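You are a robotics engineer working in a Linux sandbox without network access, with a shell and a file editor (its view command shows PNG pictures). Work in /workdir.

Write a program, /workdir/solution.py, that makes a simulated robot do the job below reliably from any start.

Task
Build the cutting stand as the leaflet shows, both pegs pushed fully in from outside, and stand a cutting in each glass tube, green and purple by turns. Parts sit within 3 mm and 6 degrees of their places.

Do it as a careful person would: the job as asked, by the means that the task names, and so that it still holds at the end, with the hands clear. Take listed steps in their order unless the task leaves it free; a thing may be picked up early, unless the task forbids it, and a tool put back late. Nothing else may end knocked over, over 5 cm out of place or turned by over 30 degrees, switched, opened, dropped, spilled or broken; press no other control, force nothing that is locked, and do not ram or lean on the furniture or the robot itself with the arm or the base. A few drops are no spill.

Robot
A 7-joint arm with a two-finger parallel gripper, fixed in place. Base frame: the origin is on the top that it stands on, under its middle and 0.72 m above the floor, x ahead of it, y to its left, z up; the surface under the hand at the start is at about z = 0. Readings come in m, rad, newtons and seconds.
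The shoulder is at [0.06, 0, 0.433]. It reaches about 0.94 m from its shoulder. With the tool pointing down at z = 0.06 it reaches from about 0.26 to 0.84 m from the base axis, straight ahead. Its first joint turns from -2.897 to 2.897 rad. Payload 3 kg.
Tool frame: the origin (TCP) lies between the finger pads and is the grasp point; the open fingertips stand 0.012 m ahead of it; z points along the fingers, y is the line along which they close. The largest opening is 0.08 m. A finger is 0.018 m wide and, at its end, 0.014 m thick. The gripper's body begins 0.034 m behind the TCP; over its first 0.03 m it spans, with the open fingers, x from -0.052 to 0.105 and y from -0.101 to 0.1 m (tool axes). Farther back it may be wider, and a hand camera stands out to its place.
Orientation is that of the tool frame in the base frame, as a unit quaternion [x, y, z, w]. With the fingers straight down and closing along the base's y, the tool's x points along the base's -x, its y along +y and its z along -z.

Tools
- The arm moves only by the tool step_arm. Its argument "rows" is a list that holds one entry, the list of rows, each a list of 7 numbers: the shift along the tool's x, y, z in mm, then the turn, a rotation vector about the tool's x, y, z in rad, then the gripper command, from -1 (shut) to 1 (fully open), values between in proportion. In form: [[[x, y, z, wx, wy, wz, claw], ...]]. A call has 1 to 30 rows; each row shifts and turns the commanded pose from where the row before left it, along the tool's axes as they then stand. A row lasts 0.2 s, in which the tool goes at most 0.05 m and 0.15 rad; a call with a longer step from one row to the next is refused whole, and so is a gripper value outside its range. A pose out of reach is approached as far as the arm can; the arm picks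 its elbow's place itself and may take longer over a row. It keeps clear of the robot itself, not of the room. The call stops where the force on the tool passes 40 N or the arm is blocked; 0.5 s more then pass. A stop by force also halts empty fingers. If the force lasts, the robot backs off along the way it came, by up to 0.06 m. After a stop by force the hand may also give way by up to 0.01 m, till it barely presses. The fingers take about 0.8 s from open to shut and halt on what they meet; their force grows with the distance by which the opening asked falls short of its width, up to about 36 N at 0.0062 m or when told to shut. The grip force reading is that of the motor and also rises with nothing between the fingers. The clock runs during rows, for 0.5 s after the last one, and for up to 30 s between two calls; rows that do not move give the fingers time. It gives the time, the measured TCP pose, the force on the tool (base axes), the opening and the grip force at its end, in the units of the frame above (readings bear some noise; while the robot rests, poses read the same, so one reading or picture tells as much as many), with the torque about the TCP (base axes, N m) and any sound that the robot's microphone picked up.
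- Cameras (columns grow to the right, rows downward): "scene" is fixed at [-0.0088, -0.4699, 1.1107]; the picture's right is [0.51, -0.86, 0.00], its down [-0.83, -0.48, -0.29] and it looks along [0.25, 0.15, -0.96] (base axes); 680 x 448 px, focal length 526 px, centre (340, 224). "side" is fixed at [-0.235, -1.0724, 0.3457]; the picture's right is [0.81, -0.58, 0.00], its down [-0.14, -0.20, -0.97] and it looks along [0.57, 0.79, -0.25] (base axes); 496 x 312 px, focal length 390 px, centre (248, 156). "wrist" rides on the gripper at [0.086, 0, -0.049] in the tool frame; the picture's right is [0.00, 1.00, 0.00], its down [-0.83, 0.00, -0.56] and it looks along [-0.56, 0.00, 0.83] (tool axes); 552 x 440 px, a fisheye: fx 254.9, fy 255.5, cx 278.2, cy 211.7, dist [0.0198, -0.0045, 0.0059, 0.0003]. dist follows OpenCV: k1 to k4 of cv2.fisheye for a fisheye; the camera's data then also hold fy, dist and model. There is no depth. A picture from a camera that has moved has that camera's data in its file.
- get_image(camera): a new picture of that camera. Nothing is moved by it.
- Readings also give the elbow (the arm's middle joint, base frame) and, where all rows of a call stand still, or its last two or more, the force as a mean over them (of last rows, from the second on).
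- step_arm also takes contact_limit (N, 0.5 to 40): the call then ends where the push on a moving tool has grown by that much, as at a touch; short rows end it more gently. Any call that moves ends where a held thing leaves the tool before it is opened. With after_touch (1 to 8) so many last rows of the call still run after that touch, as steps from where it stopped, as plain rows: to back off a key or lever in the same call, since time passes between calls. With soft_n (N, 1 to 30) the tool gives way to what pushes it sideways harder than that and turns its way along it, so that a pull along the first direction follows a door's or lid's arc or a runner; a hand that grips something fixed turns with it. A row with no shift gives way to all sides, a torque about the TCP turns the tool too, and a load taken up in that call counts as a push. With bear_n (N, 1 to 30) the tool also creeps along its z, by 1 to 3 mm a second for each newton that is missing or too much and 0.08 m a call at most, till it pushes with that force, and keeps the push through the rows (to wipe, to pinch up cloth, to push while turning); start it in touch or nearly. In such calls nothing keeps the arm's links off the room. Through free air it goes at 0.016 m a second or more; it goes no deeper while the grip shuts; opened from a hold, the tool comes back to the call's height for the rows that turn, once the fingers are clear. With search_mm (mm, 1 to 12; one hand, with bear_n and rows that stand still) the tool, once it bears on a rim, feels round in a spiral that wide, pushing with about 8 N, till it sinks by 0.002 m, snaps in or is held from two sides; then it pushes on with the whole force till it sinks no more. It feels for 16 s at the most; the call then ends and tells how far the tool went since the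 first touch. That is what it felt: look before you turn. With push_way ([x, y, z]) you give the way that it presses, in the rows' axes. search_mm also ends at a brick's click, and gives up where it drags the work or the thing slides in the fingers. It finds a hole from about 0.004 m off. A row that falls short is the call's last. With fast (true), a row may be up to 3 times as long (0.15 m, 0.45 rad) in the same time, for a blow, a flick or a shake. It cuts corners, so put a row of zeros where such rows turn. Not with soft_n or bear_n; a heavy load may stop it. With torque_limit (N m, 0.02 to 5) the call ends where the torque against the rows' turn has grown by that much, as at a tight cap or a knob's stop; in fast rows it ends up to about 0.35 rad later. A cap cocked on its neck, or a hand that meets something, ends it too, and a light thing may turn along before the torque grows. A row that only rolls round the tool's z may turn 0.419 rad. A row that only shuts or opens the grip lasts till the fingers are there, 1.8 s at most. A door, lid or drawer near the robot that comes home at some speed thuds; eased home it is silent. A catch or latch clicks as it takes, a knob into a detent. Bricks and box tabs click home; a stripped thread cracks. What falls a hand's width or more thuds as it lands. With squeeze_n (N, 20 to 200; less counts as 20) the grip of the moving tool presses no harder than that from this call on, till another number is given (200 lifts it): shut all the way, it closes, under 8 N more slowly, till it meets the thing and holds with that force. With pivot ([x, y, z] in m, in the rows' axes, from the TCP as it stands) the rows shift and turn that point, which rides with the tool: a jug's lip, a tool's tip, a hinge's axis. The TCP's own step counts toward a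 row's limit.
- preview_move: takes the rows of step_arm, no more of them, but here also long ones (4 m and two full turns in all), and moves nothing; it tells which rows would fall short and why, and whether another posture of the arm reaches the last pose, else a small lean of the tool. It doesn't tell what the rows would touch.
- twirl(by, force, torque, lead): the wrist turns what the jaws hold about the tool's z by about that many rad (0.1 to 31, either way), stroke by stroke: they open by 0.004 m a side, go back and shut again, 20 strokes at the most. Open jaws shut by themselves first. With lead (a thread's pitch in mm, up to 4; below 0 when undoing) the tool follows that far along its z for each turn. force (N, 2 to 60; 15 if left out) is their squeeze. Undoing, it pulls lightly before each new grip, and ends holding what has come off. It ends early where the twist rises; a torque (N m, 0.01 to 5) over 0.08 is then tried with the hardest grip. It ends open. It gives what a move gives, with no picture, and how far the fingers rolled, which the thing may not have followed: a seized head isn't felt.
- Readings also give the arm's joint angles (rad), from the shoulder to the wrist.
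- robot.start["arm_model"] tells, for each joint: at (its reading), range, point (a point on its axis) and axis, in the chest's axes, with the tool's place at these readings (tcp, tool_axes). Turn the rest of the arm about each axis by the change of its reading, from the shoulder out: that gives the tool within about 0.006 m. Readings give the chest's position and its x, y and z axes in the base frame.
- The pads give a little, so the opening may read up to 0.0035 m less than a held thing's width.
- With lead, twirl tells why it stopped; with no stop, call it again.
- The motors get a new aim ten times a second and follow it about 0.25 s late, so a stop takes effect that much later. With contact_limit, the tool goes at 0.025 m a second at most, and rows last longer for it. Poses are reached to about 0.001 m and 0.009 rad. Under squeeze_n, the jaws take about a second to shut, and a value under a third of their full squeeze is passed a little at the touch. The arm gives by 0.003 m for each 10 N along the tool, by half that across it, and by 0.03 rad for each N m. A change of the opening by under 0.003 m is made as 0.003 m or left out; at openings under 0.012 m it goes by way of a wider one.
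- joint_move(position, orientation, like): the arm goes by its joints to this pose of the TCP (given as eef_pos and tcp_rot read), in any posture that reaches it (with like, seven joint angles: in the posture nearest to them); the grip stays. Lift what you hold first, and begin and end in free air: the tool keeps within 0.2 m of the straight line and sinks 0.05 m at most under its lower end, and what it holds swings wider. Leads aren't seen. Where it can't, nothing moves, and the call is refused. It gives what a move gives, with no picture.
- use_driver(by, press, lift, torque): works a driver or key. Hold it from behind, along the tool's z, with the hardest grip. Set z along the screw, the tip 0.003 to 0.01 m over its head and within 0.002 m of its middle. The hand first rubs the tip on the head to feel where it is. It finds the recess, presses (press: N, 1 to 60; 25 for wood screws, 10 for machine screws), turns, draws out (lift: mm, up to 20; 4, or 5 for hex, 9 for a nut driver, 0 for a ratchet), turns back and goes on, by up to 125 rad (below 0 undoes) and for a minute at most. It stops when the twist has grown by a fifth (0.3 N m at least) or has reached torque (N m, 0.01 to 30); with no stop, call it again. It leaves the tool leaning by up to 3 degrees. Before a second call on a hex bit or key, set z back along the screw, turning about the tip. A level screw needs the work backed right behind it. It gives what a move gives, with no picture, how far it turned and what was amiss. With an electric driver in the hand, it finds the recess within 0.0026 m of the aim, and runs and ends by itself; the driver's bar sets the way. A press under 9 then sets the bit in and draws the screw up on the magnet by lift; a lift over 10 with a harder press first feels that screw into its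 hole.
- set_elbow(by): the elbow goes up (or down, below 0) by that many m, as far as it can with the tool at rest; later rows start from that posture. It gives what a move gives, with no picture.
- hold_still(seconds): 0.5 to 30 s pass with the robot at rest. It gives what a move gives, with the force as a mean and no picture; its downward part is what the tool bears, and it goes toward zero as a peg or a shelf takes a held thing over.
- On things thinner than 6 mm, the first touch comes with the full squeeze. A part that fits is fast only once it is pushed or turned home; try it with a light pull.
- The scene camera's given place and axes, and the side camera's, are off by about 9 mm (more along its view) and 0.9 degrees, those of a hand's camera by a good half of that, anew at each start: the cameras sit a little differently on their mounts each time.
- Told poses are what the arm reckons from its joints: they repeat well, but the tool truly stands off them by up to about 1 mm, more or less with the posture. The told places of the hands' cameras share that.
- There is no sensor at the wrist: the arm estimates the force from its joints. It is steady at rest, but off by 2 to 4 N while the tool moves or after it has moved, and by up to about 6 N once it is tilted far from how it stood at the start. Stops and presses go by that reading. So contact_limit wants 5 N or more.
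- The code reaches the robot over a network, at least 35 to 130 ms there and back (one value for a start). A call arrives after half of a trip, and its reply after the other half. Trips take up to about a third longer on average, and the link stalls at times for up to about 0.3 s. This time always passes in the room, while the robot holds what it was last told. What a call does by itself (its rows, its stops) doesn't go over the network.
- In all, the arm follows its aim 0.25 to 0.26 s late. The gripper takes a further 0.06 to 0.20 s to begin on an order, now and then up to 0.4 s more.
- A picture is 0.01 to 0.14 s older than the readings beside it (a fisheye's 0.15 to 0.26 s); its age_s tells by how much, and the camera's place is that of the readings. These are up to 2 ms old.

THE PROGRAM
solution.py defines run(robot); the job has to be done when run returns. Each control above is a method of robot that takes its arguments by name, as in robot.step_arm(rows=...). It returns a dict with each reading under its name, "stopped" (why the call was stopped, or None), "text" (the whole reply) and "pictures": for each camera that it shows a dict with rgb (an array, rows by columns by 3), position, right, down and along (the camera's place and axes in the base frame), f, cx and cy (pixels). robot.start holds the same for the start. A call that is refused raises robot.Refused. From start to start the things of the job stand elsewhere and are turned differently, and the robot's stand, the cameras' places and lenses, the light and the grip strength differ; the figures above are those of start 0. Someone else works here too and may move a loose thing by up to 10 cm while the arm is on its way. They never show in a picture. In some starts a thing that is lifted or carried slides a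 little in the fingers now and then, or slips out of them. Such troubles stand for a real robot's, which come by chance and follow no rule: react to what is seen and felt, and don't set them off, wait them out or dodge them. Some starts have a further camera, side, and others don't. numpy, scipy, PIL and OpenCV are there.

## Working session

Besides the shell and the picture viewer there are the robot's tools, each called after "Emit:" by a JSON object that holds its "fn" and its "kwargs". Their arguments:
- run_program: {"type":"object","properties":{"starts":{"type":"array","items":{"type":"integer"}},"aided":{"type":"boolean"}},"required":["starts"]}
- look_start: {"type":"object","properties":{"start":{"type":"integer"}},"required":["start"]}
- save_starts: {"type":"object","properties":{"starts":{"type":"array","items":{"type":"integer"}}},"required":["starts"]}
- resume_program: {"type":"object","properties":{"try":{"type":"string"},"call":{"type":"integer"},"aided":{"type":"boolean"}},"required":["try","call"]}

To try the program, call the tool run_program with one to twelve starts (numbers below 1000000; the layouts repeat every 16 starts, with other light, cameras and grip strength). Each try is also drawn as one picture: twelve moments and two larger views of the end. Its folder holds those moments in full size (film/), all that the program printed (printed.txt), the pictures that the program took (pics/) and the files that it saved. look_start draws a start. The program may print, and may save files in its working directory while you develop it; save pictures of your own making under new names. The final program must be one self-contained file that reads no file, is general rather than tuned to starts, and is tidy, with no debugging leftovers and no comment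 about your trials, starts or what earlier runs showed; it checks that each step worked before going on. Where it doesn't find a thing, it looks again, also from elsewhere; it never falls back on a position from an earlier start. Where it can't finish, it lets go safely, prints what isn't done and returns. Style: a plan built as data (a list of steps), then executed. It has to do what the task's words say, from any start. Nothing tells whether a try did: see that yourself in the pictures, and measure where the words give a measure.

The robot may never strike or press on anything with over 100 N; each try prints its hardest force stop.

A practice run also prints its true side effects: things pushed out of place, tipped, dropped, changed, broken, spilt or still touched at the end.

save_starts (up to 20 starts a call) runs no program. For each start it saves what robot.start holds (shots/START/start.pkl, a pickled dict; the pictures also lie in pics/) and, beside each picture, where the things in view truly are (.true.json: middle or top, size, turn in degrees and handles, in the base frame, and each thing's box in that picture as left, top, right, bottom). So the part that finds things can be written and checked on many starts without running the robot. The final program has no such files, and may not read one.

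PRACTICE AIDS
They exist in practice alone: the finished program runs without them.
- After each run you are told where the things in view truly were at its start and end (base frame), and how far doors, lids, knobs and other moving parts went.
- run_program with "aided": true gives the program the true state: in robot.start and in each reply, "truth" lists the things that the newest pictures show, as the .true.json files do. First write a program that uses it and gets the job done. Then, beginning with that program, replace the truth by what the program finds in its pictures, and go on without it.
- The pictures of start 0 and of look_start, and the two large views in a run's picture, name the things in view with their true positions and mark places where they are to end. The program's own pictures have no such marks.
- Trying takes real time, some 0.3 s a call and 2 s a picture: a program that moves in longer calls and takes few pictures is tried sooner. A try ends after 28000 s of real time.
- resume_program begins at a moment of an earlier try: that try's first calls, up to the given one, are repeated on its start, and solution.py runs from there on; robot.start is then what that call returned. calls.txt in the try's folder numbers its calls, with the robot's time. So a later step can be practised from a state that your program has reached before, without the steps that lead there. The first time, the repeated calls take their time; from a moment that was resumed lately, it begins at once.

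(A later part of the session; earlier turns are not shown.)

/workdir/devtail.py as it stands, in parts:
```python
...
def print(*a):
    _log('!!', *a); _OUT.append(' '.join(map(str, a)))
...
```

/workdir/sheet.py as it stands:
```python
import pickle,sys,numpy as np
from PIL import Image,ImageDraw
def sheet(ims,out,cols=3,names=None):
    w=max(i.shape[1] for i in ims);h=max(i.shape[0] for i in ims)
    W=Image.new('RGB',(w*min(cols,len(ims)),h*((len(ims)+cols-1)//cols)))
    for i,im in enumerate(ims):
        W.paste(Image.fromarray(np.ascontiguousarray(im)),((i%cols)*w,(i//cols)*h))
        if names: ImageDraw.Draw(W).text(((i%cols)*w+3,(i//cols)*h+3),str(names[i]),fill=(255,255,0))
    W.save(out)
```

```bash
cd /workdir && cat src/00_head* && cat src/25_plants* && grep -n "cutting" src/10_shapes.py; ls runs | tail -15
```

```text
"""Builds the cutting stand, fills it with glass tubes and stands a cutting in each tube."""
import collections
import contextlib
import copy
import functools
import heapq
import itertools

import cv2
import numpy as np
from scipy.optimize import least_squares
from scipy.spatial.transform import Rotation

MM = 1e-3
DEG = np.pi / 180
EX, EY, EZ = np.eye(3)


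class Trouble(Exception):
    """A step didn't work out; it may be tried again."""


# ---------------------------------------------------------------- poses (4 x 4, metres)

def unit(v):
    v = np.asarray(v, float)
    return v / np.maximum(np.linalg.norm(v, axis=-1, keepdims=True), 1e-12)


def pose(position=(0, 0, 0), turn=(0, 0, 0)):
    """The pose with this position and this rotation vector; both may be stacks."""
    position, turn = np.broadcast_arrays(np.asarray(position, float), np.asarray(turn, float))
    T = np.zeros(position.shape[:-1] + (4, 4))
    T[..., :3, :3] = Rotation.from_rotvec(turn.reshape(-1, 3).copy()).as_matrix().reshape(turn.shape + (3,))
    T[..., :3, 3] = position
    T[..., 3, 3] = 1
    return T


def turned(yaw):
    return pose(turn=np.multiply.outer(yaw, EZ))


def spot(x, y, z, yaw=0.0):
    """A pose from mm and degrees."""
    return pose(np.array([x, y, z]) * MM, yaw * DEG * EZ)


def frame(position, z, x):
    """The pose whose z axis is z and whose x axis is as near to x as can be."""
    z = unit(z)
    x = unit(x - z * np.dot(x, z))
    T = np.eye(4)
    T[:3] = np.column_stack([x, np.cross(z, x), z, position])
    return T


def inv(T):
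    return np.linalg.inv(T)


def moved(T, shift):
    """The pose T, shifted in the base's axes."""
    T = T.copy()
    T[..., :3, 3] += shift
    return T


def carry(T, points):
    return np.asarray(points) @ T[:3, :3].T + T[:3, 3]


def twist(T):
    """Shift and rotation vector of a pose, as six numbers."""
    return np.concatenate([T[:3, 3], Rotation.from_matrix(T[:3, :3]).as_rotvec()])


def gap(A, B):
    """Distance and angle between two poses."""
    d = twist(inv(A) @ B)
    return np.linalg.norm(d[:3]), np.linalg.norm(d[3:])


def blend(A, B, share):
    d = twist(inv(A) @ B)
    return A @ pose(np.multiply.outer(share, d[:3]), np.multiply.outer(share, d[3:]))


def heading(angle):
    return np.array([np.cos(angle), np.sin(angle), 0.0])


def yaw_of(T):
    return np.arctan2(T[1, 0], T[0, 0])


def steps(reach, step):
    """Offsets from -reach to reach, the small ones first."""
    count = int(round(reach / step))
    return np.array(sorted(np.arange(-count, count + 1) * step, key=abs))


# ---------------------------------------------------------------- cuttings in pictures

LEAVES = np.array([(0, 8, 134), (0, 14, 137), (0, 20, 139), (0, 26, 139), (0, 30, 139), (5, 14, 137), (-5, 14, 137),
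                   (3, 22, 139), (-3, 22, 139), (6, -2, 146), (11, -3.5, 149), (0, 6, 153), (0, 0, 142), (0, 0, 150)]) * MM
LEAVES = np.concatenate([LEAVES, LEAVES * [-1, -1, 1]])
SPINE = np.outer(np.arange(1.5, 128, 4), EZ) * MM
BARE = np.array([(0, 0, -7), (0, 0, -4), (0, 0, -1.5), (0, 0, 166)]) * MM     # just past its two ends
HALO = Shape().solid([-6, -6, -4], [6, 6, 130]).solid([-15, -37, 125], [15, 37, 147]).solid([-19, -16, 140], [19, 16, 163])
PRINTED_PLANTS = Shape().solid([25, -1, 22], [178, 1, 70])
MIDDLE = pose(STEM_LENGTH / 2 * MM * EZ)
OTHER = {"green": "purple", "purple": "green"}


def broad(image, size):
    """The image without its bright features narrower than this."""
    return cv2.morphologyEx(image, cv2.MORPH_OPEN, cv2.getStructuringElement(cv2.MORPH_ELLIPSE, (size | 1, size | 1)))


@functools.lru_cache(32)
def tint(view, colour):
    """How green or how purple each pixel is, from 0 to 1."""
    red, green, blue = cv2.split(cv2.GaussianBlur(view.rgb, (0, 0), 0.6) + 8)
    sign, most = (1, 0.12) if colour == "green" else (-1, 0.05)
    lead = sign * (3 * green - 1.5 * (red + blue)) / (red + green + blue)
    return np.clip((lead - broad(cv2.medianBlur(lead, 5), 15).clip(-0.06, most) - 0.07) / 0.2, 0, 1)


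@functools.lru_cache(16)
def foliage(view):
    """How much each pixel is covered by a plant, from 0 to 1."""
    return cv2.dilate(np.maximum(tint(view, "green"), tint(view, "purple")), np.ones((3, 3), np.uint8))


def tinted(view, colour, points, bodies):
    """Which points show in this colour, and which show at all: plants of the other colour hide them too."""
    pixels = view.project(points)
    hit = sample(cv2.dilate(tint(view, colour), np.ones((3, 3), np.uint8)), pixels) > 0.4
    shown = view.shows(points, bodies) & (hit | (sample(tint(view, OTHER[colour]), pixels) < 0.3))
    return hit & shown, shown


def likeness(cutting, changes, views):
    """How much the views show of a cutting after each of these changes of its pose, summed over its points."""
    total = np.zeros(len(changes))
    for view in views:
        poses, image = cutting.at(view.tool) @ changes, tint(view, cutting.colour)
        spine, leaves, bare = (points @ poses[:, :3, :3].transpose(0, 2, 1) + poses[:, None, :3, 3]
                               for points in (SPINE, LEAVES, BARE))
        side = STEM_RADIUS * MM * unit(np.cross(poses[:, None, :3, 2], spine - view.eye))
        marks = [(leaves, 0.8), (bare, -0.7)] + [(spine + k * side, weight) for k, weight in
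                                                 ((-2.1, -0.25), (-0.45, 0.5), (0.45, 0.5), (2.1, -0.25))]
        for points, weight in marks:
            pixels = view.project(points)
            total += weight * (sample(image, pixels) * view.inside(pixels, 0)).sum(1)
    return total


def twirls(shifts):
    """Changes of a cutting's pose: each roll about its stem, with each of these shifts along it, in mm."""
    return mixes([0, 0, list(shifts)], [0, 0, steps(80, 20)])


@functools.lru_cache(None)
def leanings():
    """Poses that a cutting may take in a tube, from the one in which it stands upright in the middle."""
    x, y, a, b, lift, roll = np.random.default_rng(0).uniform(-1, 1, (6, 2500))
    foot, rim = np.column_stack([6 * x, 6 * y, 30 * lift ** 4]) * MM, np.column_stack([9 * a, 9 * b, 0 * a]) * MM
    return pose(foot, np.cross(EZ, rim - foot) / (TUBE_LENGTH * MM)) @ turned(roll * np.pi / 2)


def cutting_match(cutting, views, bodies):
    points = np.concatenate([SPINE, LEAVES[::2]])
    hits, shown = np.sum([tinted(v, cutting.colour, carry(cutting.at(v.tool), points), bodies) for v in views], (0, 2))
    return Match(hits / max(shown, 1), int(shown))


def fit_cutting(cutting, views, bodies, wide, about=MIDDLE):
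    """Moves a cutting to where the views show it; wide tells how far off it may be, in the axes of about."""
    draw = np.random.default_rng(0)
    mean, scatter = np.zeros(6), np.diag(wide)
    for _ in range(14):
        tries = mean + draw.normal(size=(140, 6)) @ scatter.T
        changes = about @ pose(tries[:, :3], tries[:, 3:]) @ inv(about)
        best = tries[np.argsort(0.15 * ((tries / wide) ** 2).sum(1) - likeness(cutting, changes, views))[:20]]
        scatter = np.linalg.cholesky(0.7 * (best - mean).T @ (best - mean) / len(best) + 0.3 * scatter @ scatter.T)
        mean = best.mean(0)
    cutting.T = cutting.T @ about @ pose(mean[:3], mean[3:]) @ inv(about)
    return cutting_match(cutting, views, bodies)


def stem_shows(cutting, views, bodies, least):
    """Whether a cutting's stem shows in its colour in each view where it should, and in so many at least."""
    hits, shown = np.array([np.sum(tinted(v, cutting.colour, carry(cutting.at(v.tool), SPINE), bodies), 1) for v in views]).T
    return (shown >= 8).sum() >= least and (hits >= 0.65 * shown)[shown >= 8].all()


def stem_points(colour, views, bodies, centre, reach):
    """Points within reach of a centre where the views agree on a thin thing of this colour, and which views do."""
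    points, stems = [], []
    page = inv(next(body for body in bodies if body.name == "leaflet").T)
    for view in views:
        distance, image = np.linalg.norm(centre - view.eye), tint(view, colour)
        thin = image - broad(image, int(3 + 3 * STEM_RADIUS * MM * view.focal[0] / max(distance - 0.08, 0.06)))
        pixels = np.argwhere(thin > 0.2)[:, ::-1]
        printed = PRINTED_PLANTS.hides(carry(page, view.eye), carry(page, view.eye + 2 * view.rays(pixels)))
        thin[tuple(pixels[printed].T[::-1])] = 0
        stems.append(cv2.dilate(thin, np.ones((2, 2), np.uint8)))
        pixels = np.argwhere(thin > 0.45)[:, ::-1]
        pixels = thinned(pixels[view.inside(pixels)], 2500)
        along = np.arange(max(distance - reach, 0.05), distance + reach, 0.003)
        cloud = (view.eye + view.rays(pixels)[:, None] * along[:, None]).reshape(-1, 3)
        points.append(cloud[(np.abs(cloud[:, 2] - 0.09) < 0.092) & (np.linalg.norm(cloud - centre, axis=1) < reach)])
    points = np.unique(np.round(np.concatenate(points) / 0.002), axis=0) * 0.002
    hits = np.array([sample(thin, view.project(points)) > 0.35 for view, thin in zip(views, stems)])
    points, hits = points[hits.sum(0) >= 2], hits[:, hits.sum(0) >= 2]
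    coloured, shown = np.stack([tinted(view, colour, points, bodies) for view in views], 1)
    likely = ((hits & shown).sum(0) >= 2) & (coloured.sum(0) >= 0.74 * shown.sum(0))
    return points[likely], (hits & shown)[:, likely].T


def stem_through(points, votes):
    """A pose whose z axis runs along the best straight row among the points, with its origin in the row's middle."""
    a, b = points[np.random.default_rng(len(points)).choice(len(points), (2, 6000), p=votes ** 3 / sum(votes ** 3))]
    apart = np.abs(np.linalg.norm(b - a, axis=1) - 0.085) < 0.055
    points, votes = thinned(points, 3000), thinned(votes, 3000)
    most, best = 24, None
    for start, end in zip(a[apart][:700], b[apart]):
        offsets = points - (start + end) / 2
        along = offsets @ unit(end - start)
        near = ((offsets ** 2).sum(1) - along ** 2 < 0.0025 ** 2) & (np.abs(along) < 0.1)
        filled = np.zeros(41)
        np.maximum.at(filled, np.round(along[near] / 0.005).astype(int) + 20, votes[near])
        if filled.sum() > most:
            most, best = filled.sum(), points[near]
    if best is None:
        return None
    axes = np.linalg.svd(best - best.mean(0), full_matrices=False)[2]
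    return frame(best.mean(0) + axes[0] * np.percentile((best - best.mean(0)) @ axes[0], [0, 100]).mean(), axes[0], axes[1])


def find_cuttings(colour, views, bodies, centre, reach, likely=()):
    """The cuttings of a colour that the views show near a centre; likely are poses to try first."""
    (points, hits), found, likely = stem_points(colour, views, bodies, centre, reach), [], list(likely)
    slides = np.concatenate([pose(turn=flip * np.pi * EX) @ inv(MIDDLE) @ twirls(range(-52, 53, 4)) for flip in (0, 1)])
    for _ in range(len(likely) + 8):
        if likely:
            line, ways = likely.pop(0), [twirls([0])]
        else:
            line = stem_through(points, hits.sum(1)) if len(points) > 10 else None
            ways = [slides, twirls(range(-16, 17, 2))]
            if line is None:
                break
        cutting = Body(f"{colour} cutting", cutting_shape(), line, kind="cutting", colour=colour)
        for changes in ways:
            cutting.T = cutting.T @ changes[likeness(cutting, changes, views).argmax()]
            match = fit_cutting(cutting, views, bodies, spread([1.2, 1.2, 2], [1.5, 1.5, 10]))
        own = np.linalg.norm(carry(inv(cutting.T), points)[:, :2], axis=1) < 0.003
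        distinct = own.sum() > 20 or len(ways) == 1 and stem_shows(cutting, views, bodies, 3)
        if match.share > 0.78 and match.count > 20 * len(views) and distinct:
            found.append(cutting)
            back = inv(cutting.T)
            for index, view in enumerate(views):
                hits[:, index] &= ~HALO.hides(carry(back, view.eye), carry(back, 3 * points - 2 * view.eye))
        left = (hits.sum(1) >= 2) & (np.linalg.norm(carry(inv(line), points)[:, :2], axis=1) > 0.004)
        points, hits = points[left], hits[left]
    return found
206:def cutting_shape():
223:    """Origin on the table under the middle of the tubes' rack, x along it, y towards the cuttings' rack."""
032_start19
033_start43
034_start43
035_start10009
035_start1043
035_start11004
035_start12014
035_start2018
035_start3014
035_start4007
035_start5002
035_start6015
035_start7011
035_start8005
035_start9000
```

View /workdir/v/ov.png

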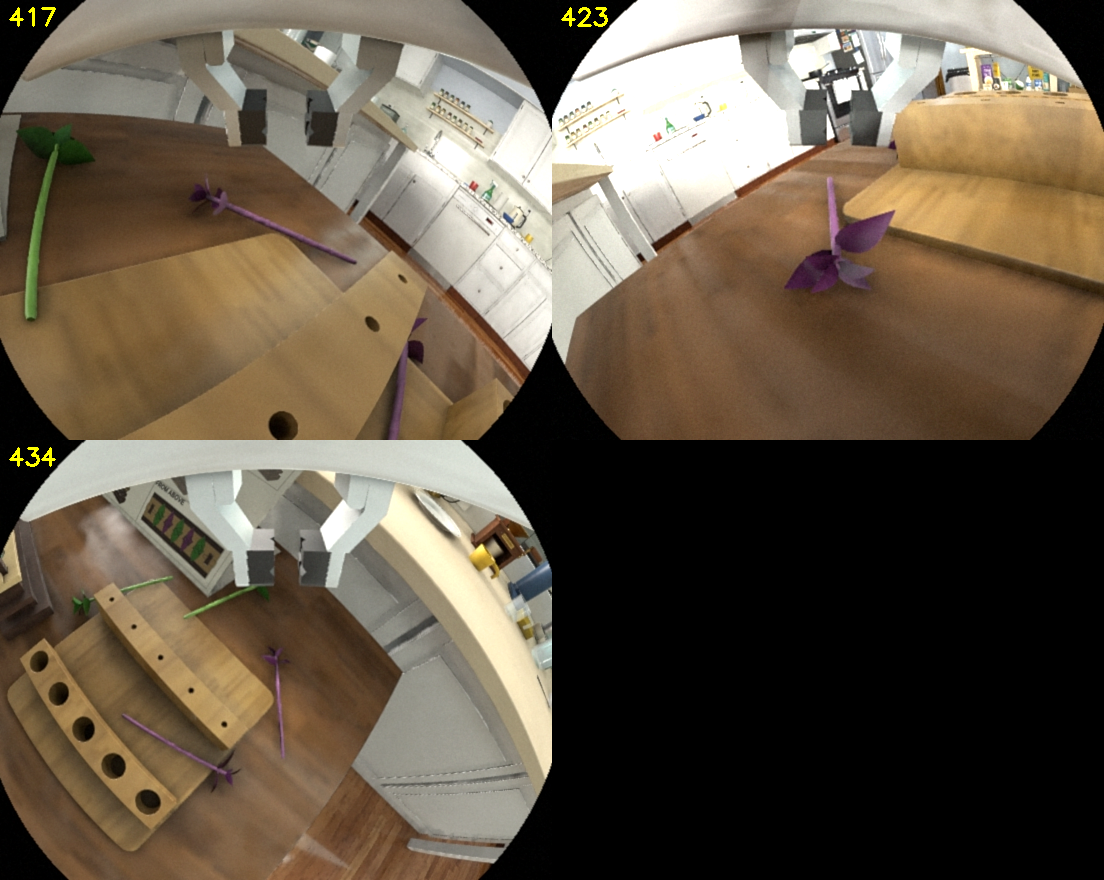

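```bash
cd /workdir && cat t58.py; sed -n 410,440p runs/035_start3014/calls.txt | cut -c1-330; grep -n "call 4[12][0-9]\|^4[12][0-9]" runs/035_start3014/log.txt | head -40; sed -n 200,222p src/10_shapes.py
```

```text
from dev import *
run=sys.argv[1]; L,N=run_data(run)
for n in map(int,sys.argv[2:]):
    name,kw,r=L[n]
    if isinstance(r,str) or "eef_pos" not in r: print(n,name,r if isinstance(r,str) else ""); continue
    print(n,name,{k:v for k,v in kw.items() if k not in('rows',)}, np.array(kw['rows'][0]).sum(0)[:6].round(1) if 'rows' in kw else '', show(toolof(r)),'F',r['force'],'T',r['ft_torque'],'w',r['width'],r['grasp_force'],(r.get('stopped') or '')[:30])
410 685.8 s get_image
411 691.2 s joint_move
412 692.0 s step_arm
413 692.1 s get_image
414 694.7 s joint_move
415 697.3 s joint_move
416 698.1 s step_arm
417 698.2 s get_image
418 702.2 s step_arm
419 704.8 s joint_move
420 707.4 s joint_move
421 708.7 s joint_move
422 709.5 s step_arm
423 709.5 s get_image
424 713.1 s step_arm
425 714.8 s step_arm
426 716.8 s step_arm
427 718.2 s step_arm
428 721.6 s step_arm
429 724.4 s joint_move
430 725.2 s step_arm
431 725.3 s get_image
432 731.4 s joint_move
433 732.1 s step_arm
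434 732.2 s get_image
435 735.5 s joint_move
436 736.3 s step_arm
437 736.3 s get_image
438 738.5 s joint_move
439 740.5 s joint_move
440 741.2 s step_arm
    """Origin in the middle of the bottom, z up."""
    s = Shape(opaque=False).rod([0, 0, 10], [0, 0, TUBE_LENGTH - 5], TUBE_RADIUS).foot(TUBE_RADIUS, 10)
    s.ring([0, 0, TUBE_LENGTH], 13.5, 1, 1).ring([0, 0, TUBE_LENGTH], 12, -1, 1)
    return s.solid([-TUBE_RADIUS, -TUBE_RADIUS, 0], [TUBE_RADIUS, TUBE_RADIUS, TUBE_LENGTH])


def cutting_shape():
    """Origin at the cut end, z along the stem, y along the wide pair of leaves."""
    s = Shape(opaque=False).solid([-STEM_RADIUS, -STEM_RADIUS, 0], [STEM_RADIUS, STEM_RADIUS, LEAF_AT])
    s.solid([-10, -22, LEAF_AT], [10, 22, LEAF_AT + 12]).solid([-4, -34, LEAF_AT + 5], [4, 34, LEAF_AT + 12])
    return s.solid([-16, -10, LEAF_AT + 13], [16, 10, STEM_LENGTH])


def sheet_shape(half, low, high):
    """A flat sheet with rounded corners."""
    s = Shape(10.0).solid([-half, low, 0], [half, high, SHEET])
    for y, side in ((low, -1), (high, 1)):
        s.line([15 - half, y, SHEET], [half - 15, y, SHEET], [0, side, 1])
        s.line([side * half, low + 15, SHEET], [side * half, high - 15, SHEET], [side, 0, 1])
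    return s


def board_shape():
```

```bash
cd /workdir && ls runs/035_start3014 | head -20; grep -n -B14 -A12 "wasn't caught" runs/035_start3014/log.txt | cut -c1-250
```

```text
calls.txt
film
film.png
log.txt
notes.pkl
pics
printed.txt
rec.pkl
solution.py
347-[400]     held 0.9 39 [-2.63  1.33 -0.1   9.34 -0.13  5.41]
348-[400]     stand 0.71 308 False [316.32 375.13  21.38  -0.3   -0.01  81.89] lean -0.0
349-[400]   inside [ -1.94  -0.52 -19.96]
350-[407]     stand 0.75 306 False [315.12 376.    22.1    0.16  -0.11  81.85] lean -0.0
351-[407]   sight green cutting Match(share=np.float64(0.9444444444444444), count=18) [-3.01  3.84  0.4   1.18  3.07 40.25]
352-[410]     stand 0.71 599 False [315.14 376.19  21.54   0.15  -0.09  82.  ] lean 0.0
353-[410]   sight green cutting Match(share=np.float64(0.9444444444444444), count=36) [-2.63  3.85  0.85  0.96  3.39 41.04]
354-[410] === step purple cutting in tube 2 t 685.8 cpu 81
355-[410] take purple cutting False None
356-[417] recognise purple cutting Match(share=np.float64(0.9565217391304348), count=46) [ 0.63 -0.28  1.01 -0.48 -0.6  -5.37]
357-[417] take purple cutting False (np.float64(14.7), array([  -9.09,    8.79,  113.37, -178.09,  -60.88,  -45.73]))
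358-[423] recognise purple cutting Match(share=np.float64(0.9565217391304348), count=46) [ 0.14  0.4  -0.25  0.32 -0.19 -1.49]
359-  [426] STOP row 3: the held thing left the tool; the commanded pose is now the measured one F=[-0.8, -0.4, 1.3]
360-[426] width 0.0022 squeeze 40.6 off [ 0.16 -0.14  0.3   0.11 -0.11 -0.05]
361:!! purple cutting in tube 2: the purple cutting wasn't caught
362-[427] === step green cutting in tube 3 t 718.2 cpu 86
363-[441] search purple cutting True [183.53 889.66   2.19  80.35  60.83 -50.7 ]
364-[441] take green cutting False (np.float64(2.5), array([ -4.45,   1.4 ,  38.04, 137.94, -83.49,  22.92]))
365-[449] recognise green cutting Match(share=np.float64(1.0), count=46) [ 0.17 -0.52 -0.72 -0.3   0.41  0.32]
366-[449] take green cutting False (np.float64(2.4), array([ -4.86,   1.89,  36.62,  10.6 , -81.18, 149.11]))
367-[453] recognise green cutting Match(share=np.float64(1.0), count=45) [-0.49  0.08  0.15  0.03  0.17  0.02]
368-[456] width 0.0036 squeeze 10.7 off [-0.4   0.09  0.34  0.16  0.01 -0.07]
369-[462]     held 0.98 42 [ 1.96 -0.48 -0.31 -2.92 -5.57 -2.16]
370-[478] search green cutting True [559.14 334.91   2.81  73.71  73.3  -70.79]
371-[478] take green cutting True (np.float64(4.7), array([  -9.73,    4.31,  115.22, -180.  ,   60.  ,  156.09]))
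372-[484] recognise green cutting Match(share=np.float64(1.0), count=46) [ 0.28 -1.01  0.69 -1.03 -0.24  7.34]
373-[484] take green cutting True (np.float64(4.5), array([ -9.11,   5.5 , 115.22, 180.  ,  60.  , 148.9 ]))
```

```bash
cd /workdir && ./py t58.py 035_start3014 424 425 426 427 428; sed -n 362,470p runs/035_start3014/log.txt | cut -c1-200
```

```text
424 step_arm {'contact_limit': 10} [-0.2  0.3 55.1 -0.  -0.   0. ] [ 111.5   800.5    27.8   161.16   22.79 -140.4 ] F [-0.8, 0.2, 1.4] T [-0.01, -0.01, 0.2] w 0.0094 0.0 
425 step_arm {'contact_limit': 10} [ 0. -0.  5. -0. -0.  0.] [ 111.8   803.3    23.5   161.23   22.65 -140.36] F [-0.9, -0.4, 1.3] T [0.06, -0.12, 0.23] w 0.0094 0.1 
426 step_arm {'squeeze_n': 200} [0. 0. 0. 0. 0. 0.] [ 111.9   803.3    23.4   161.31   22.86 -140.38] F [-0.8, -0.4, 1.3] T [0.06, -0.12, 0.23] w 0.0022 40.6 stopped in row 3: the held thi
427 step_arm {} [0. 0. 0. 0. 0. 0.] [ 111.9   803.3    23.3   161.31   22.86 -140.38] F [-0.9, -0.4, 1.0] T [0.09, -0.11, 0.23] w 0.0101 0.1 
428 step_arm {'contact_limit': 10} [  0.  -0. -60.  -0.  -0.   0.] [ 107.7   774.8    76.    161.16   22.79 -140.4 ] F [-1.5, -0.1, 1.3] T [-0.04, 0.02, -0.04] w 0.0101 0.0 
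[427] === step green cutting in tube 3 t 718.2 cpu 86
[441] search purple cutting True [183.53 889.66   2.19  80.35  60.83 -50.7 ]
[441] take green cutting False (np.float64(2.5), array([ -4.45,   1.4 ,  38.04, 137.94, -83.49,  22.92]))
[449] recognise green cutting Match(share=np.float64(1.0), count=46) [ 0.17 -0.52 -0.72 -0.3   0.41  0.32]
[449] take green cutting False (np.float64(2.4), array([ -4.86,   1.89,  36.62,  10.6 , -81.18, 149.11]))
[453] recognise green cutting Match(share=np.float64(1.0), count=45) [-0.49  0.08  0.15  0.03  0.17  0.02]
[456] width 0.0036 squeeze 10.7 off [-0.4   0.09  0.34  0.16  0.01 -0.07]
[462]     held 0.98 42 [ 1.96 -0.48 -0.31 -2.92 -5.57 -2.16]
[478] search green cutting True [559.14 334.91   2.81  73.71  73.3  -70.79]
[478] take green cutting True (np.float64(4.7), array([  -9.73,    4.31,  115.22, -180.  ,   60.  ,  156.09]))
[484] recognise green cutting Match(share=np.float64(1.0), count=46) [ 0.28 -1.01  0.69 -1.03 -0.24  7.34]
[484] take green cutting True (np.float64(4.5), array([ -9.11,   5.5 , 115.22, 180.  ,  60.  , 148.9 ]))
[488] recognise green cutting Match(share=np.float64(1.0), count=46) [-0.08  0.28  0.    0.12  0.02 -0.01]
[491] width 0.0036 squeeze 6.8 off [-0.25 -0.35 -0.03  0.06  0.17  0.03]
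[497]     held 0.97 38 [-0.15 -1.57  0.19 -6.35 -0.65 -3.3 ]
[497]     stand 0.8 2 False [315.27 376.29  21.91   0.    -0.    82.06] lean 0.0
[498]   gate 95.19230455639952 tip 0 [0. 0. 0.]
[499]       land [-0.29 -0.01]
[500]     held 0.95 38 [ 1.7  -1.87  1.47 -8.54 -1.85 -4.85]
[500]     stand 0.78 114 False [315.01 376.15  21.55   0.06  -0.09  82.02] lean -0.0
[500]   before [ 0.38  1.92 -1.6 ]
[502]     held 0.95 38 [-0.75 -1.82 -0.2  -5.88 -3.35 -2.98]
[502]     stand 0.73 262 False [314.99 375.82  21.9    0.07   0.01  82.03] lean 0.0
[502]   inside [  0.78   4.86 -18.47]
[509]     stand 0.64 323 False [315.09 375.82  22.3    0.13  -0.06  81.91] lean 0.0
[509]   sight green cutting Match(share=np.float64(1.0), count=18) [  8.6   -1.34   0.11   3.17   0.46 -27.68]
[513]     stand 0.74 640 False [314.95 376.39  21.86   0.14  -0.13  82.01] lean 0.0
[513]   sight green cutting Match(share=np.float64(1.0), count=36) [  8.74  -0.53   0.85   3.56  -0.11 -29.06]
[513] === step purple cutting in tube 4 t 881.3 cpu 101
[513] take purple cutting False None
[520] recognise purple cutting Match(share=np.float64(0.9565217391304348), count=46) [ 0.18 -0.25  0.54 -0.15  0.31 -0.06]
[520] take purple cutting False None
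[520] loosen Sweep True [178.85 157.59   7.5   -0.   -87.55 -40.02]
[524] sweep False [-0.14  0.03  0.23  0.17 -0.19 -0.27] [-0.1  0.1  1.8]
[525] swept [ 0.4   0.73 -1.1  -0.02 -0.03 -0.2 ] [-0.3  1.   3.2]
[540] search purple cutting True [176.47 884.38   2.89  86.08   5.68 -37.81]
[540] take purple cutting False (np.float64(11.0), array([  1.76,  11.1 , 116.8 , 178.33,  50.62,  79.56]))
[547] recognise purple cutting Match(share=np.float64(1.0), count=43) [ -0.31  -2.02   0.78  -1.35  -0.28 -35.57]
[547] take purple cutting False (np.float64(12.4), array([ -4.72,   8.26, 116.62, 172.01, -59.39, -53.97]))
[551] recognise purple cutting Match(share=np.float64(0.9772727272727273), count=44) [  0.23   0.41   0.24   0.43  -0.35 -20.24]
[554] width 0.0036 squeeze 6.5 off [-0.71 -0.71 -0.07 -0.35  0.14  0.01]
[560]     held 0.91 22 [ -2.4   -2.06   2.02 -15.91  -0.14   5.73]
[577] search purple cutting True [578.31 348.11   1.95  82.99  44.03 -40.66]
[577] take purple cutting True (np.float64(3.9), array([  -5.72,    5.79,  113.77, -180.  ,   60.  ,  134.66]))
[583] recognise purple cutting Match(share=np.float64(0.9565217391304348), count=46) [  0.13   0.22   0.14   0.37  -0.04 -18.34]
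[583] take purple cutting True (np.float64(4.3), array([ -9.47,   4.86, 115.22, 180.  ,  60.  , 152.82]))
[586] recognise purple cutting Match(share=np.float64(0.9782608695652174), count=46) [ 0.31  0.05  0.09 -0.01 -0.13 -0.39]
  [589] STOP row 3: the held thing left the tool; the commanded pose is now the measured one F=[-1.6, -1.1, 1.8]
[589] width 0.0029 squeeze 3.8 off [ 0.07 -0.45 -0.57 -0.21 -0.06  0.2 ]
[595]     held 0.92 38 [  0.59  -2.42   1.61 -12.87  -1.22  -7.42]
[595]     stand 0.7 110 False [314.87 376.15  21.69   0.    -0.01  82.03] lean 0.0
[596]   gate 95.22919207464412 tip 0 [0. 0. 0.]
[597]       land [-0.01 -0.22]
[598]     held 0.97 38 [  1.01  -2.61   1.98 -13.43  -1.93  -7.77]
[598]     stand 0.65 198 False [314.6  376.2   21.6   -0.03  -0.15  81.91] lean 0.0
[598]   before [ 1.14 -0.02  0.2 ]
[600]     held 0.87 38 [  0.26  -2.53   1.75 -12.81  -1.41  -7.26]
[600]     stand 0.64 309 False [314.77 375.68  21.86  -0.06  -0.11  81.88] lean 0.0
[600]   inside [  0.58   0.09 -19.5 ]
[607]     stand 0.76 263 False [315.64 375.79  22.18  -0.25  -0.07  81.92] lean 0.0
[607]   sight purple cutting Match(share=np.float64(0.8333333333333334), count=18) [  0.5    5.49   0.89   4.76   2.98 -23.53]
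[610]     stand 0.83 606 False [315.34 375.59  21.95   0.03  -0.08  81.85] lean -0.0
[610]   sight purple cutting Match(share=np.float64(0.7777777777777778), count=36) [  2.16   1.66   0.08   4.21   2.06 -25.29]
[610] === step green cutting in tube 5 t 1102.2 cpu 166
[610] take green cutting False (np.float64(6.5), array([   6.83,   -0.08,  115.66, -149.14,   80.4 ,   28.17]))
[617] recognise green cutting Match(share=np.float64(1.0), count=46) [-0.39 -0.28  0.46 -0.18 -0.08 -6.12]
[617] take green cutting False (np.float64(6.9), array([   6.93,    0.58,  115.88, -146.79,   81.01,   36.16]))
[622] recognise green cutting Match(share=np.float64(1.0), count=46) [ 0.04 -0.29 -0.07 -0.05  0.02  0.54]
[625] width 0.0036 squeeze 12.7 off [-0.33  0.25 -0.41  0.17  0.07  0.05]
[632]     held 1.0 33 [ -2.55  -2.53   0.47 -15.95  -1.76  -6.83]
[648] search green cutting True [609.74 269.85   2.56 -78.78 -63.77  95.97]
[648] take green cutting True (np.float64(3.5), array([  7.32,  -3.58, 113.77, 180.  ,  60.  , -26.05]))
[655] recognise green cutting Match(share=np.float64(0.9782608695652174), count=46) [-0.13 -0.45  0.31 -0.03  0.01 -8.88]
[655] take green cutting True (np.float64(3.4), array([  7.78,  -2.39, 113.77, 180.  ,  60.  , -17.08]))
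[659] recognise green cutting Match(share=np.float64(1.0), count=46) [ 0.37  0.12  0.23  0.14 -0.21  0.43]
[662] width 0.0036 squeeze 11.1 off [ 0.81  0.2   0.03  0.03  0.17 -0.05]
[668]     held 1.0 39 [-2.96 -1.26 -1.5  -8.91  0.8  -5.02]
[668]     stand 0.77 94 False [315.22 375.69  22.51  -0.18  -0.    81.72] lean 0.0
[669]   gate 92.80702334329922 tip 0 [0. 0. 0.]
[670]       land [ 0.14 -0.15]
[671]     held 1.0 39 [-2.63 -1.14 -1.32 -6.5   0.66 -3.22]
[671]     stand 0.69 161 False [314.55 375.63  22.26   0.03  -0.07  81.84] lean -0.0
[671]   before [ 1.59 -0.07  0.39]
[673]     held 0.95 39 [-4.3   0.39 -1.88  1.46 -0.44  0.79]
[673]     stand 0.64 216 False [314.87 376.43  21.84  -0.02   0.    81.93] lean 0.0
[673]   inside [  3.13  -1.51 -17.14]
[681]     stand 0.73 170 False [315.72 375.71  22.44  -0.24  -0.04  81.94] lean -0.0
[681]   sight green cutting Match(share=np.float64(1.0), count=18) [  5.98  -6.51  -0.15  -2.78  -5.09 -13.36]
[684]     stand 0.8 632 False [314.92 376.04  21.86   0.04  -0.08  81.88] lean -0.0
[684]   sight green cutting Match(share=np.float64(0.9714285714285714), count=35) [  4.6   -1.47   1.99  -1.01  -5.97 -14.23]
[684] === step purple cutting in tube 2 t 1238.6 cpu 177
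[684] take purple cutting False None
[690] recognise purple cutting Match(share=np.float64(0.9772727272727273), count=44) [-0.39  0.92 -0.62  0.42 -0.12 12.57]
[690] take purple cutting False None
[690] loosen Sweep True [   1.89   55.88   10.5     0.    -88.77 -169.65]
  [694] STOP row 8 touch F=[-0.2, -0.6, 1.1]
[694] sweep True [-0.15 -0.   -0.79 -0.03  0.15 -0.02] [-0.2 -0.6  1.1]
[695] swept [-1.46  1.15 -1.34 -0.15 -0.08 -0.04] [2.8 0.8 5.4]
[710] search purple cutting True [274.93 702.69  10.26 -86.03 -64.03   6.19]
[710] take purple cutting False (np.float64(14.1), array([  9.67,  -4.04,  29.62, 105.51,  85.33, -96.99]))
[716] recognise purple cutting Match(share=np.float64(0.8809523809523809), count=42) [-0.37  0.77  0.17  0.24  0.48 -1.34]
[716] take purple cutting False (np.float64(14.5), array([  9.89,  -3.76,  30.43, 124.16,  86.83, -76.5 ]))
[720] recognise purple cutting Match(share=np.float64(0.9743589743589743), count=39) [ 0.37 -0.71  0.21 -0.58 -0.31 -4.04]
[723] width 0.0034 squeeze 6.9 off [ 0.2  -0.16  0.11 -0.01  0.14 -0.  ]
[729]     held 1.0 44 [-0.54  0.06  0.46  1.69  2.8   3.97]
[745] search purple cutting True [566.3  319.43   1.93 -78.7  -64.94  98.92]
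[745] take purple cutting True (np.float64(10.0), array([   8.05,   -6.96,  115.22, -180.  ,   60.  ,  -40.88]))
[751] recognise purple cutting Match(share=np.float64(1.0), count=46) [-0.01  0.06  0.75  0.13 -0.07 -2.9 ]
[751] take purple cutting True (np.float64(10.1), array([  8.39,  -6.54, 115.22, 180.  ,  60.  , -37.94]))
```

```bash
cd /workdir && cat dev.py | head -60; grep -h "width" runs/03[15]_*/log.txt | awk '$3<0.006' | awk '{print $3,$5}' | sort -k2 -n | tail -15;  grep -h "width" runs/03[15]_*/log.txt | awk '$3<0.006' | awk '{print $3,$5}' | sort -k2 -n | head -15
```

```text
import glob,pickle,sys,json,time
_src=''.join(open(f).read() for f in sorted(glob.glob('/workdir/src/*.py')))
exec(compile(_src,'solution_dev','exec'))
from sheet import sheet
from PIL import Image
np.set_printoptions(precision=3,suppress=True,linewidth=170)
def draw(view,bodies,others=(),zoom=2,gain=1.0,flip=True,crop=None):
    im=cv2.resize(np.clip(view.rgb*gain,0,255).astype(np.uint8),None,fx=zoom,fy=zoom,interpolation=cv2.INTER_CUBIC)
    for b in bodies:
        P=view.edges(b,list(bodies)+list(others))
        held=b.chain()[-1].name=='hand'
        if getattr(b,'colour',None) is not None:
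            P=np.array([[0,0,z] for z in range(0,158,6)]+[[0,y,132] for y in (-34,-22,-10,10,22,34)])*MM
            P=np.repeat(carry(b.at(view.tool),P)[:,None],5,1)
        if not len(P): continue
        uv=(view.project(P)+.5)*zoom-.5
        for u in uv[:,2]:
            if np.abs(u).max()<1e4: cv2.circle(im,tuple(int(x*16) for x in u),12 if zoom>1 else 6,(255,0,0) if held or getattr(b,'colour',None) else (0,255,0),-1,cv2.LINE_AA,4)
    if crop is not None: im=im[crop[1]*zoom:crop[3]*zoom,crop[0]*zoom:crop[2]*zoom]
    return im[::-1,::-1] if flip and view.dist is not None else im
def toolof(o):
    T=pose(o['eef_pos']); T[:3,:3]=Rotation.from_quat(o['tcp_rot']).as_matrix(); return T
def P(x,y,z,yaw): return pose([x,y,z],[0,0,yaw*DEG])
def show(T): return np.concatenate([T[:3,3]*1000,Rotation.from_matrix(T[:3,:3]).as_euler('xyz',degrees=True)]).round(2)
def orth(view,T,xr,yr,res,grid=10,gain=1.0):
    """plane z=0 of pose T; ranges in mm; y up"""
    from PIL import ImageDraw
    xs=np.arange(xr[0],xr[1],res);ys=np.arange(yr[1],yr[0],-res)
    X,Y=np.meshgrid(xs,ys)
    uv=view.project(carry(T,np.stack([X,Y,0*X],-1)*MM)).astype(np.float32)
    im=np.clip(cv2.remap(view.rgb,uv[...,0],uv[...,1],cv2.INTER_CUBIC)*gain,0,255).astype(np.uint8)
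    if grid:
        I=Image.fromarray(im);D=ImageDraw.Draw(I,'RGBA')
        for x in np.arange(np.ceil(xr[0]/grid)*grid,xr[1],grid):
            c=(x-xr[0])/res; D.line([(c,0),(c,len(ys))],fill=(0,255,255,45)); D.text((c+1,0),f'{x:.0f}',fill=(255,255,0))
        for y in np.arange(np.ceil(yr[0]/grid)*grid,yr[1],grid):
            c=(yr[1]-y)/res; D.line([(0,c),(len(xs),c)],fill=(0,255,255,45)); D.text((0,c),f'{y:.0f}',fill=(255,255,0))
        im=np.array(I)
    return im
def true_bodies(s):
    from util import truth
    t=truth(s); g=lambda n:[x for x in t if x['name']==n]
    out={}
    b=g('cutting stand base')[0]; out['base']=Body('base',base_shape(),P(*b['centre'][:2],.022,b['yaw']))
    lo=np.array(g('lower rail')[0]['centre']); 
    if g('top rail'): y=unit((np.array(g('top rail')[0]['centre'])-lo)*[1,1,0])
    else: y=unit((lo-np.array(b['centre']))*[1,1,0])
    yw=g('lower rail')[0]['yaw']
    if heading((yw+90)*DEG)@y<0: yw+=180
    T=P(lo[0],lo[1],0,yw); out['tray']=Body('tray',tray_shape(),T)
    out['low']=Body('low',rail_shape(40.6),T@pose([0,0,.02])); out['top']=Body('top',rail_shape(28.8),T@pose([0,.087,.02]))
    for k,x in enumerate((5,85)): out[f'end{k}']=Body('end',end_shape(),T@P(x*MM,-.09,.026,90))
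    for k,x in enumerate((-112,-67)): out[f'peg{k}']=Body('peg',peg_shape(),T@P(x*MM,-.0926,.015,90))
    tb=np.array([x['centre'] for x in g('glass tube')]); c=tb.mean(0); x=unit(tb[-1]-tb[0])
    if x@(c-lo)<0: x=-x
    T=frame([c[0],c[1],0],EZ,x); out['board']=Body('board',board_shape(),T)
    for k in range(5):
        out[f'tube{k}']=Body('tube',tube_shape(),T@pose([(k-2)*.05,0,.008]))
    return out
def records(run):
0.0036 10.7
0.0035 10.8
0.0041 10.8
0.0036 11.1
0.0042 11.2
0.004 11.4
0.0041 11.4
0.0036 11.8
0.0038 12.0
0.0041 12.2
0.0036 12.7
0.0036 12.7
0.0035 12.9
0.0037 13.1
0.0022 40.6
0.0022 0.0
0.0029 3.8
0.004 4.3
0.0041 4.7
0.0043 4.7
0.004 5.0
0.0043 5.1
0.004 5.4
0.0039 5.5
0.004 5.7
0.0043 5.9
0.0038 6.0
0.004 6.0
0.0045 6.0
0.0046 6.0
```

```bash
cd /workdir && cp solution.py sol_035.py && cat > solution.py <<'E'
import numpy as np
def run(robot):
    def j(op,n=3,**k):
        r=robot.step_arm(rows=[[[0,0,0,0,0,0,2*op/0.08-1]]*n],**k)
        print(op,k,r['time_s'],r['width'],r['grasp_force'],r['force'],r['stopped'],r['text'][-300:] if r['stopped'] else '')
    print(robot.start['eef_pos'],robot.start['width'])
    j(0.002,squeeze_n=200)
    j(0.002)
    j(0.002)
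    robot.get_image(camera='wrist')
E
cat runs/035_start3014/printed.txt | tail -8 | cut -c1-600
```

```text
2 messages; last: purple cutting in tube 2: the purple cutting wasn't caught | The stand is built, with a cutting in each tube. real 1919
```

Emit:
{"fn": "resume_program", "kwargs": {"try": "035_start3014", "call": 425}}

```text
start 3014: the program ran to its end; ended at 719 s after 4 calls; force stops 0; side effects: cs cutting3 broken; cs cutting3 is still touched; picture: runs/036_start3014/film.png
truly, at the start (base frame, m): cutting stand base middle [0.314, 0.353, 0.011], turned 82.0 degrees; stand end middle [0.196, 0.102, 0.067], turned 94.0 degrees; cross peg middle [0.392, 0.113, 0.015], turned -57.0 degrees; stand end middle [0.275, 0.107, 0.067], turned 94.0 degrees; cross peg middle [0.347, 0.11, 0.015], turned -57.0 degrees; lower rail middle [0.286, 0.017, 0.02], turned -176.0 degrees; top rail middle [0.291, -0.07, 0.02], turned -176.0 degrees; glass tube middle [0.338, 0.603, 0.066], turned 91.0 degrees; mint cutting middle [0.192, 0.564, 0.013], turned 66.0 degrees; glass tube middle [0.337, 0.653, 0.066], turned 91.0 degrees; inch plant cutting middle [0.269, 0.783, 0.012], turned -165.0 degrees; glass tube middle [0.336, 0.703, 0.066], turned 91.0 degrees; mint cutting middle [0.071, 0.669, 0.013], turned -105.0 degrees; glass tube middle [0.335, 0.753, 0.066], turned 91.0 degrees; inch plant cutting middle [0.131, 0.83, 0.008], turned -52.0 degrees; glass tube middle [0.334, 0.803, 0.066], turned 91.0 degrees
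truly, at the end (base frame, m): cutting stand base middle [0.316, 0.376, 0.011], turned 82.0 degrees; stand end middle [0.299, 0.259, 0.063], turned 82.0 degrees; cross peg middle [0.298, 0.257, 0.106], turned -100.0 degrees; stand end middle [0.332, 0.493, 0.063], turned 82.0 degrees; cross peg middle [0.332, 0.495, 0.106], turned -84.0 degrees; lower rail middle [0.315, 0.376, 0.051], turned -98.0 degrees; top rail middle [0.315, 0.376, 0.093], turned -98.0 degrees; glass tube middle [0.32, 0.415, 0.075], turned 142.0 degrees; mint cutting middle [0.192, 0.564, 0.013], turned 66.0 degrees; glass tube middle [0.327, 0.455, 0.075], turned 67.0 degrees; inch plant cutting middle [0.269, 0.783, 0.012], turned -165.0 degrees; glass tube middle [0.316, 0.376, 0.075], turned -173.0 degrees; mint cutting middle [0.071, 0.669, 0.013], turned -105.0 degrees; glass tube middle [0.309, 0.336, 0.075], turned 127.0 degrees; inch plant cutting middle [0.131, 0.83, 0.008], turned -57.0 degrees; glass tube middle [0.304, 0.296, 0.075], turned 96.0 degrees
[0.112, 0.8035, 0.0235] 0.0094
0.002 {'squeeze_n': 200} 716.8 0.0022 40.6 [-0.8, -0.4, 1.3] stopped in row 3: the held thing left the tool; the commanded pose is now the measured one 459, 0.483, 1.431]
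elbow: [0.167, 0.303, 0.3741]
joints allow a turn about the tool's z of: [0.698, -5.061]
chest position: [-0.0, 0.0001, 0.433]
chest axes: [[1.0, 0.0, 0.0], [0.0, 1.0, 0.0], [0.0, 0.0, 1.0]]
stopped in row 3: the held thing left the tool; the commanded pose is now the measured one
0.002 {} 718.0 0.0016 39.1 [-0.9, -0.4, 1.2] None 
0.002 {} 719.2 0.0014 37.9 [-0.8, -0.4, 1.2] None
```

```bash
cd /workdir && grep -n "STEM_RADIUS\b.*=\|LEAF_AT.*=" src/10_shapes.py | head -3; cat > head_x.py <<'E'
import numpy as np
def run(robot):
    def j(op,n=3,d=(0,0,0),**k):
        r=robot.step_arm(rows=[[[*d,0,0,0,2*op/0.08-1]]*n],**k)
        print(op,d,k,r['time_s'],r['width'],r['grasp_force'],r['force'],r['stopped'])
E
cat head_x.py > solution.py; cat >> solution.py <<'E'
    j(0.002,squeeze_n=20)
    j(0.002)
    j(0.002)
    j(0.002,10,(0,0,-4))
    robot.get_image(camera='wrist')
E
```

```text
148:STEM_LENGTH, STEM_RADIUS, LEAF_AT = 157.0, 2.5, 130.0
```

Emit:
{"fn": "resume_program", "kwargs": {"try": "035_start3014", "call": 425}}

```text
start 3014: the program ran to its end; ended at 722 s after 5 calls; force stops 0; side effects: cs cutting3 broken; cs cutting3 is still touched; picture: runs/037_start3014/film.png
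truly, at the start (base frame, m): cutting stand base middle [0.314, 0.353, 0.011], turned 82.0 degrees; stand end middle [0.196, 0.102, 0.067], turned 94.0 degrees; cross peg middle [0.392, 0.113, 0.015], turned -57.0 degrees; stand end middle [0.275, 0.107, 0.067], turned 94.0 degrees; cross peg middle [0.347, 0.11, 0.015], turned -57.0 degrees; lower rail middle [0.286, 0.017, 0.02], turned -176.0 degrees; top rail middle [0.291, -0.07, 0.02], turned -176.0 degrees; glass tube middle [0.338, 0.603, 0.066], turned 91.0 degrees; mint cutting middle [0.192, 0.564, 0.013], turned 66.0 degrees; glass tube middle [0.337, 0.653, 0.066], turned 91.0 degrees; inch plant cutting middle [0.269, 0.783, 0.012], turned -165.0 degrees; glass tube middle [0.336, 0.703, 0.066], turned 91.0 degrees; mint cutting middle [0.071, 0.669, 0.013], turned -105.0 degrees; glass tube middle [0.335, 0.753, 0.066], turned 91.0 degrees; inch plant cutting middle [0.131, 0.83, 0.008], turned -52.0 degrees; glass tube middle [0.334, 0.803, 0.066], turned 91.0 degrees
truly, at the end (base frame, m): cutting stand base middle [0.316, 0.376, 0.011], turned 82.0 degrees; stand end middle [0.299, 0.259, 0.063], turned 82.0 degrees; cross peg middle [0.298, 0.257, 0.106], turned -100.0 degrees; stand end middle [0.332, 0.493, 0.063], turned 82.0 degrees; cross peg middle [0.332, 0.495, 0.106], turned -84.0 degrees; lower rail middle [0.315, 0.376, 0.051], turned -98.0 degrees; top rail middle [0.315, 0.376, 0.093], turned -98.0 degrees; glass tube middle [0.32, 0.415, 0.075], turned 142.0 degrees; mint cutting middle [0.192, 0.564, 0.013], turned 66.0 degrees; glass tube middle [0.327, 0.455, 0.075], turned 67.0 degrees; inch plant cutting middle [0.269, 0.783, 0.012], turned -165.0 degrees; glass tube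 middle [0.316, 0.376, 0.075], turned -173.0 degrees; glass tube middle [0.309, 0.336, 0.075], turned 127.0 degrees; inch plant cutting middle [0.128, 0.811, 0.043], turned -57.0 degrees; glass tube middle [0.304, 0.296, 0.075], turned 96.0 degrees; mint cutting middle [0.332, 0.454, 0.102], turned -66.0 degrees
0.002 (0, 0, 0) {'squeeze_n': 20} 716.8 0.0022 40.6 [-0.8, -0.4, 1.3] stopped in row 3: the held thing left the tool; the commanded pose is now the measured one
0.002 (0, 0, 0) {} 718.0 0.0016 39.1 [-0.9, -0.4, 1.2] None
0.002 (0, 0, 0) {} 719.2 0.0014 37.9 [-0.8, -0.4, 1.2] None
0.002 (0, 0, -4) {} 721.7 0.0014 37.5 [-0.9, -0.1, 1.0] None
```

```bash
cd /workdir && cat head_x.py > solution.py; cat >> solution.py <<'E'
    j(0.016)
    j(0.002)
    j(0.002)
    j(0.016)
    j(0.010)
    j(0.003)
    j(0.003)
    j(0.010)
    j(0.004)
    j(0.004)
    j(0.010)
    j(0.0025)
    j(0.0025)
E
```

```text
(no output)
```

Emit:
{"fn": "resume_program", "kwargs": {"try": "035_start3014", "call": 425}}

```text
start 3014: the program ran to its end; ended at 733 s after 13 calls; force stops 0; side effects: cs cutting3 is still touched; picture: runs/038_start3014/film.png
truly, at the start (base frame, m): cutting stand base middle [0.314, 0.353, 0.011], turned 82.0 degrees; stand end middle [0.196, 0.102, 0.067], turned 94.0 degrees; cross peg middle [0.392, 0.113, 0.015], turned -57.0 degrees; stand end middle [0.275, 0.107, 0.067], turned 94.0 degrees; cross peg middle [0.347, 0.11, 0.015], turned -57.0 degrees; lower rail middle [0.286, 0.017, 0.02], turned -176.0 degrees; top rail middle [0.291, -0.07, 0.02], turned -176.0 degrees; glass tube middle [0.338, 0.603, 0.066], turned 91.0 degrees; mint cutting middle [0.192, 0.564, 0.013], turned 66.0 degrees; glass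 tube middle [0.337, 0.653, 0.066], turned 91.0 degrees; inch plant cutting middle [0.269, 0.783, 0.012], turned -165.0 degrees; glass tube middle [0.336, 0.703, 0.066], turned 91.0 degrees; mint cutting middle [0.071, 0.669, 0.013], turned -105.0 degrees; glass tube middle [0.335, 0.753, 0.066], turned 91.0 degrees; inch plant cutting middle [0.131, 0.83, 0.008], turned -52.0 degrees; glass tube middle [0.334, 0.803, 0.066], turned 91.0 degrees
truly, at the end (base frame, m): cutting stand base middle [0.316, 0.376, 0.011], turned 82.0 degrees; stand end middle [0.299, 0.259, 0.063], turned 82.0 degrees; cross peg middle [0.298, 0.257, 0.106], turned -100.0 degrees; stand end middle [0.332, 0.493, 0.063], turned 82.0 degrees; cross peg middle [0.332, 0.495, 0.106], turned -84.0 degrees; lower rail middle [0.315, 0.376, 0.051], turned -98.0 degrees; top rail middle [0.315, 0.376, 0.093], turned -98.0 degrees; glass tube middle [0.32, 0.415, 0.075], turned 142.0 degrees; mint cutting middle [0.192, 0.564, 0.012], turned 66.0 degrees; glass tube middle [0.327, 0.455, 0.075], turned 67.0 degrees; inch plant cutting middle [0.27, 0.783, 0.012], turned -165.0 degrees; glass tube middle [0.316, 0.376, 0.075], turned -173.0 degrees; glass tube middle [0.309, 0.336, 0.075], turned 127.0 degrees; inch plant cutting middle [0.131, 0.83, 0.008], turned -54.0 degrees; glass tube middle [0.304, 0.296, 0.075], turned 96.0 degrees; mint cutting middle [0.332, 0.454, 0.102], turned -66.0 degrees
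0.016 (0, 0, 0) {} 716.6 0.016 0.0 [-1.7, 1.3, 3.3] None
0.002 (0, 0, 0) {} 718.5 0.0032 6.6 [-0.9, -0.4, 1.0] None
0.002 (0, 0, 0) {} 719.6 0.0034 7.9 [-0.8, -0.4, 1.0] None
0.016 (0, 0, 0) {} 721.0 0.016 0.0 [-2.7, 0.7, 2.6] None
0.01 (0, 0, 0) {} 722.4 0.0101 0.0 [-1.2, -0.3, 1.2] None
0.003 (0, 0, 0) {} 723.7 0.0038 7.0 [-1.0, -0.4, 1.7] None
0.003 (0, 0, 0) {} 724.9 0.0038 6.5 [-1.0, -0.5, 1.6] None
0.01 (0, 0, 0) {} 726.3 0.0094 0.0 [-1.2, -0.4, 1.2] None
0.004 (0, 0, 0) {} 728.1 0.0041 4.0 [-1.2, -0.5, 1.4] stopped in row 3: the held thing left the tool; the commanded pose is now the measured one
0.004 (0, 0, 0) {} 729.2 0.004 3.8 [-1.3, -0.6, 1.4] None
0.01 (0, 0, 0) {} 730.6 0.0101 0.0 [-1.3, -0.5, 1.2] None
0.0025 (0, 0, 0) {} 732.0 0.0038 7.5 [-1.3, -0.7, 1.5] None
0.0025 (0, 0, 0) {} 733.1 0.0036 7.0 [-1.3, -0.5, 1.5] None
```

```bash
cd /workdir && cat > solution.py <<'E'
import numpy as np
def run(robot):
    def j(op,n=3,d=(0,0,0),**k):
        r=robot.step_arm(rows=[[[*d,0,0,0,2*op/0.08-1]]*n],**k)
        return r['width'],r['grasp_force']
    j(0.010,10,(0,0,-5))
    for target in (0.002,0.0025,0.003,0.0035):
        for via in (0.010,0.012,0.016):
            out=[]
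            for first in (0.08,0.04,0.016,0.0,0.016,0.003,0.0385):
                j(first); a=j(via); b=j(target,squeeze_n=200)
                out.append(f"{a[0]*1e3:.1f}>{b[0]*1e3:.1f}/{b[1]:.0f}")
            print(target,via,' '.join(out))
E
```

```text
(no output)
```

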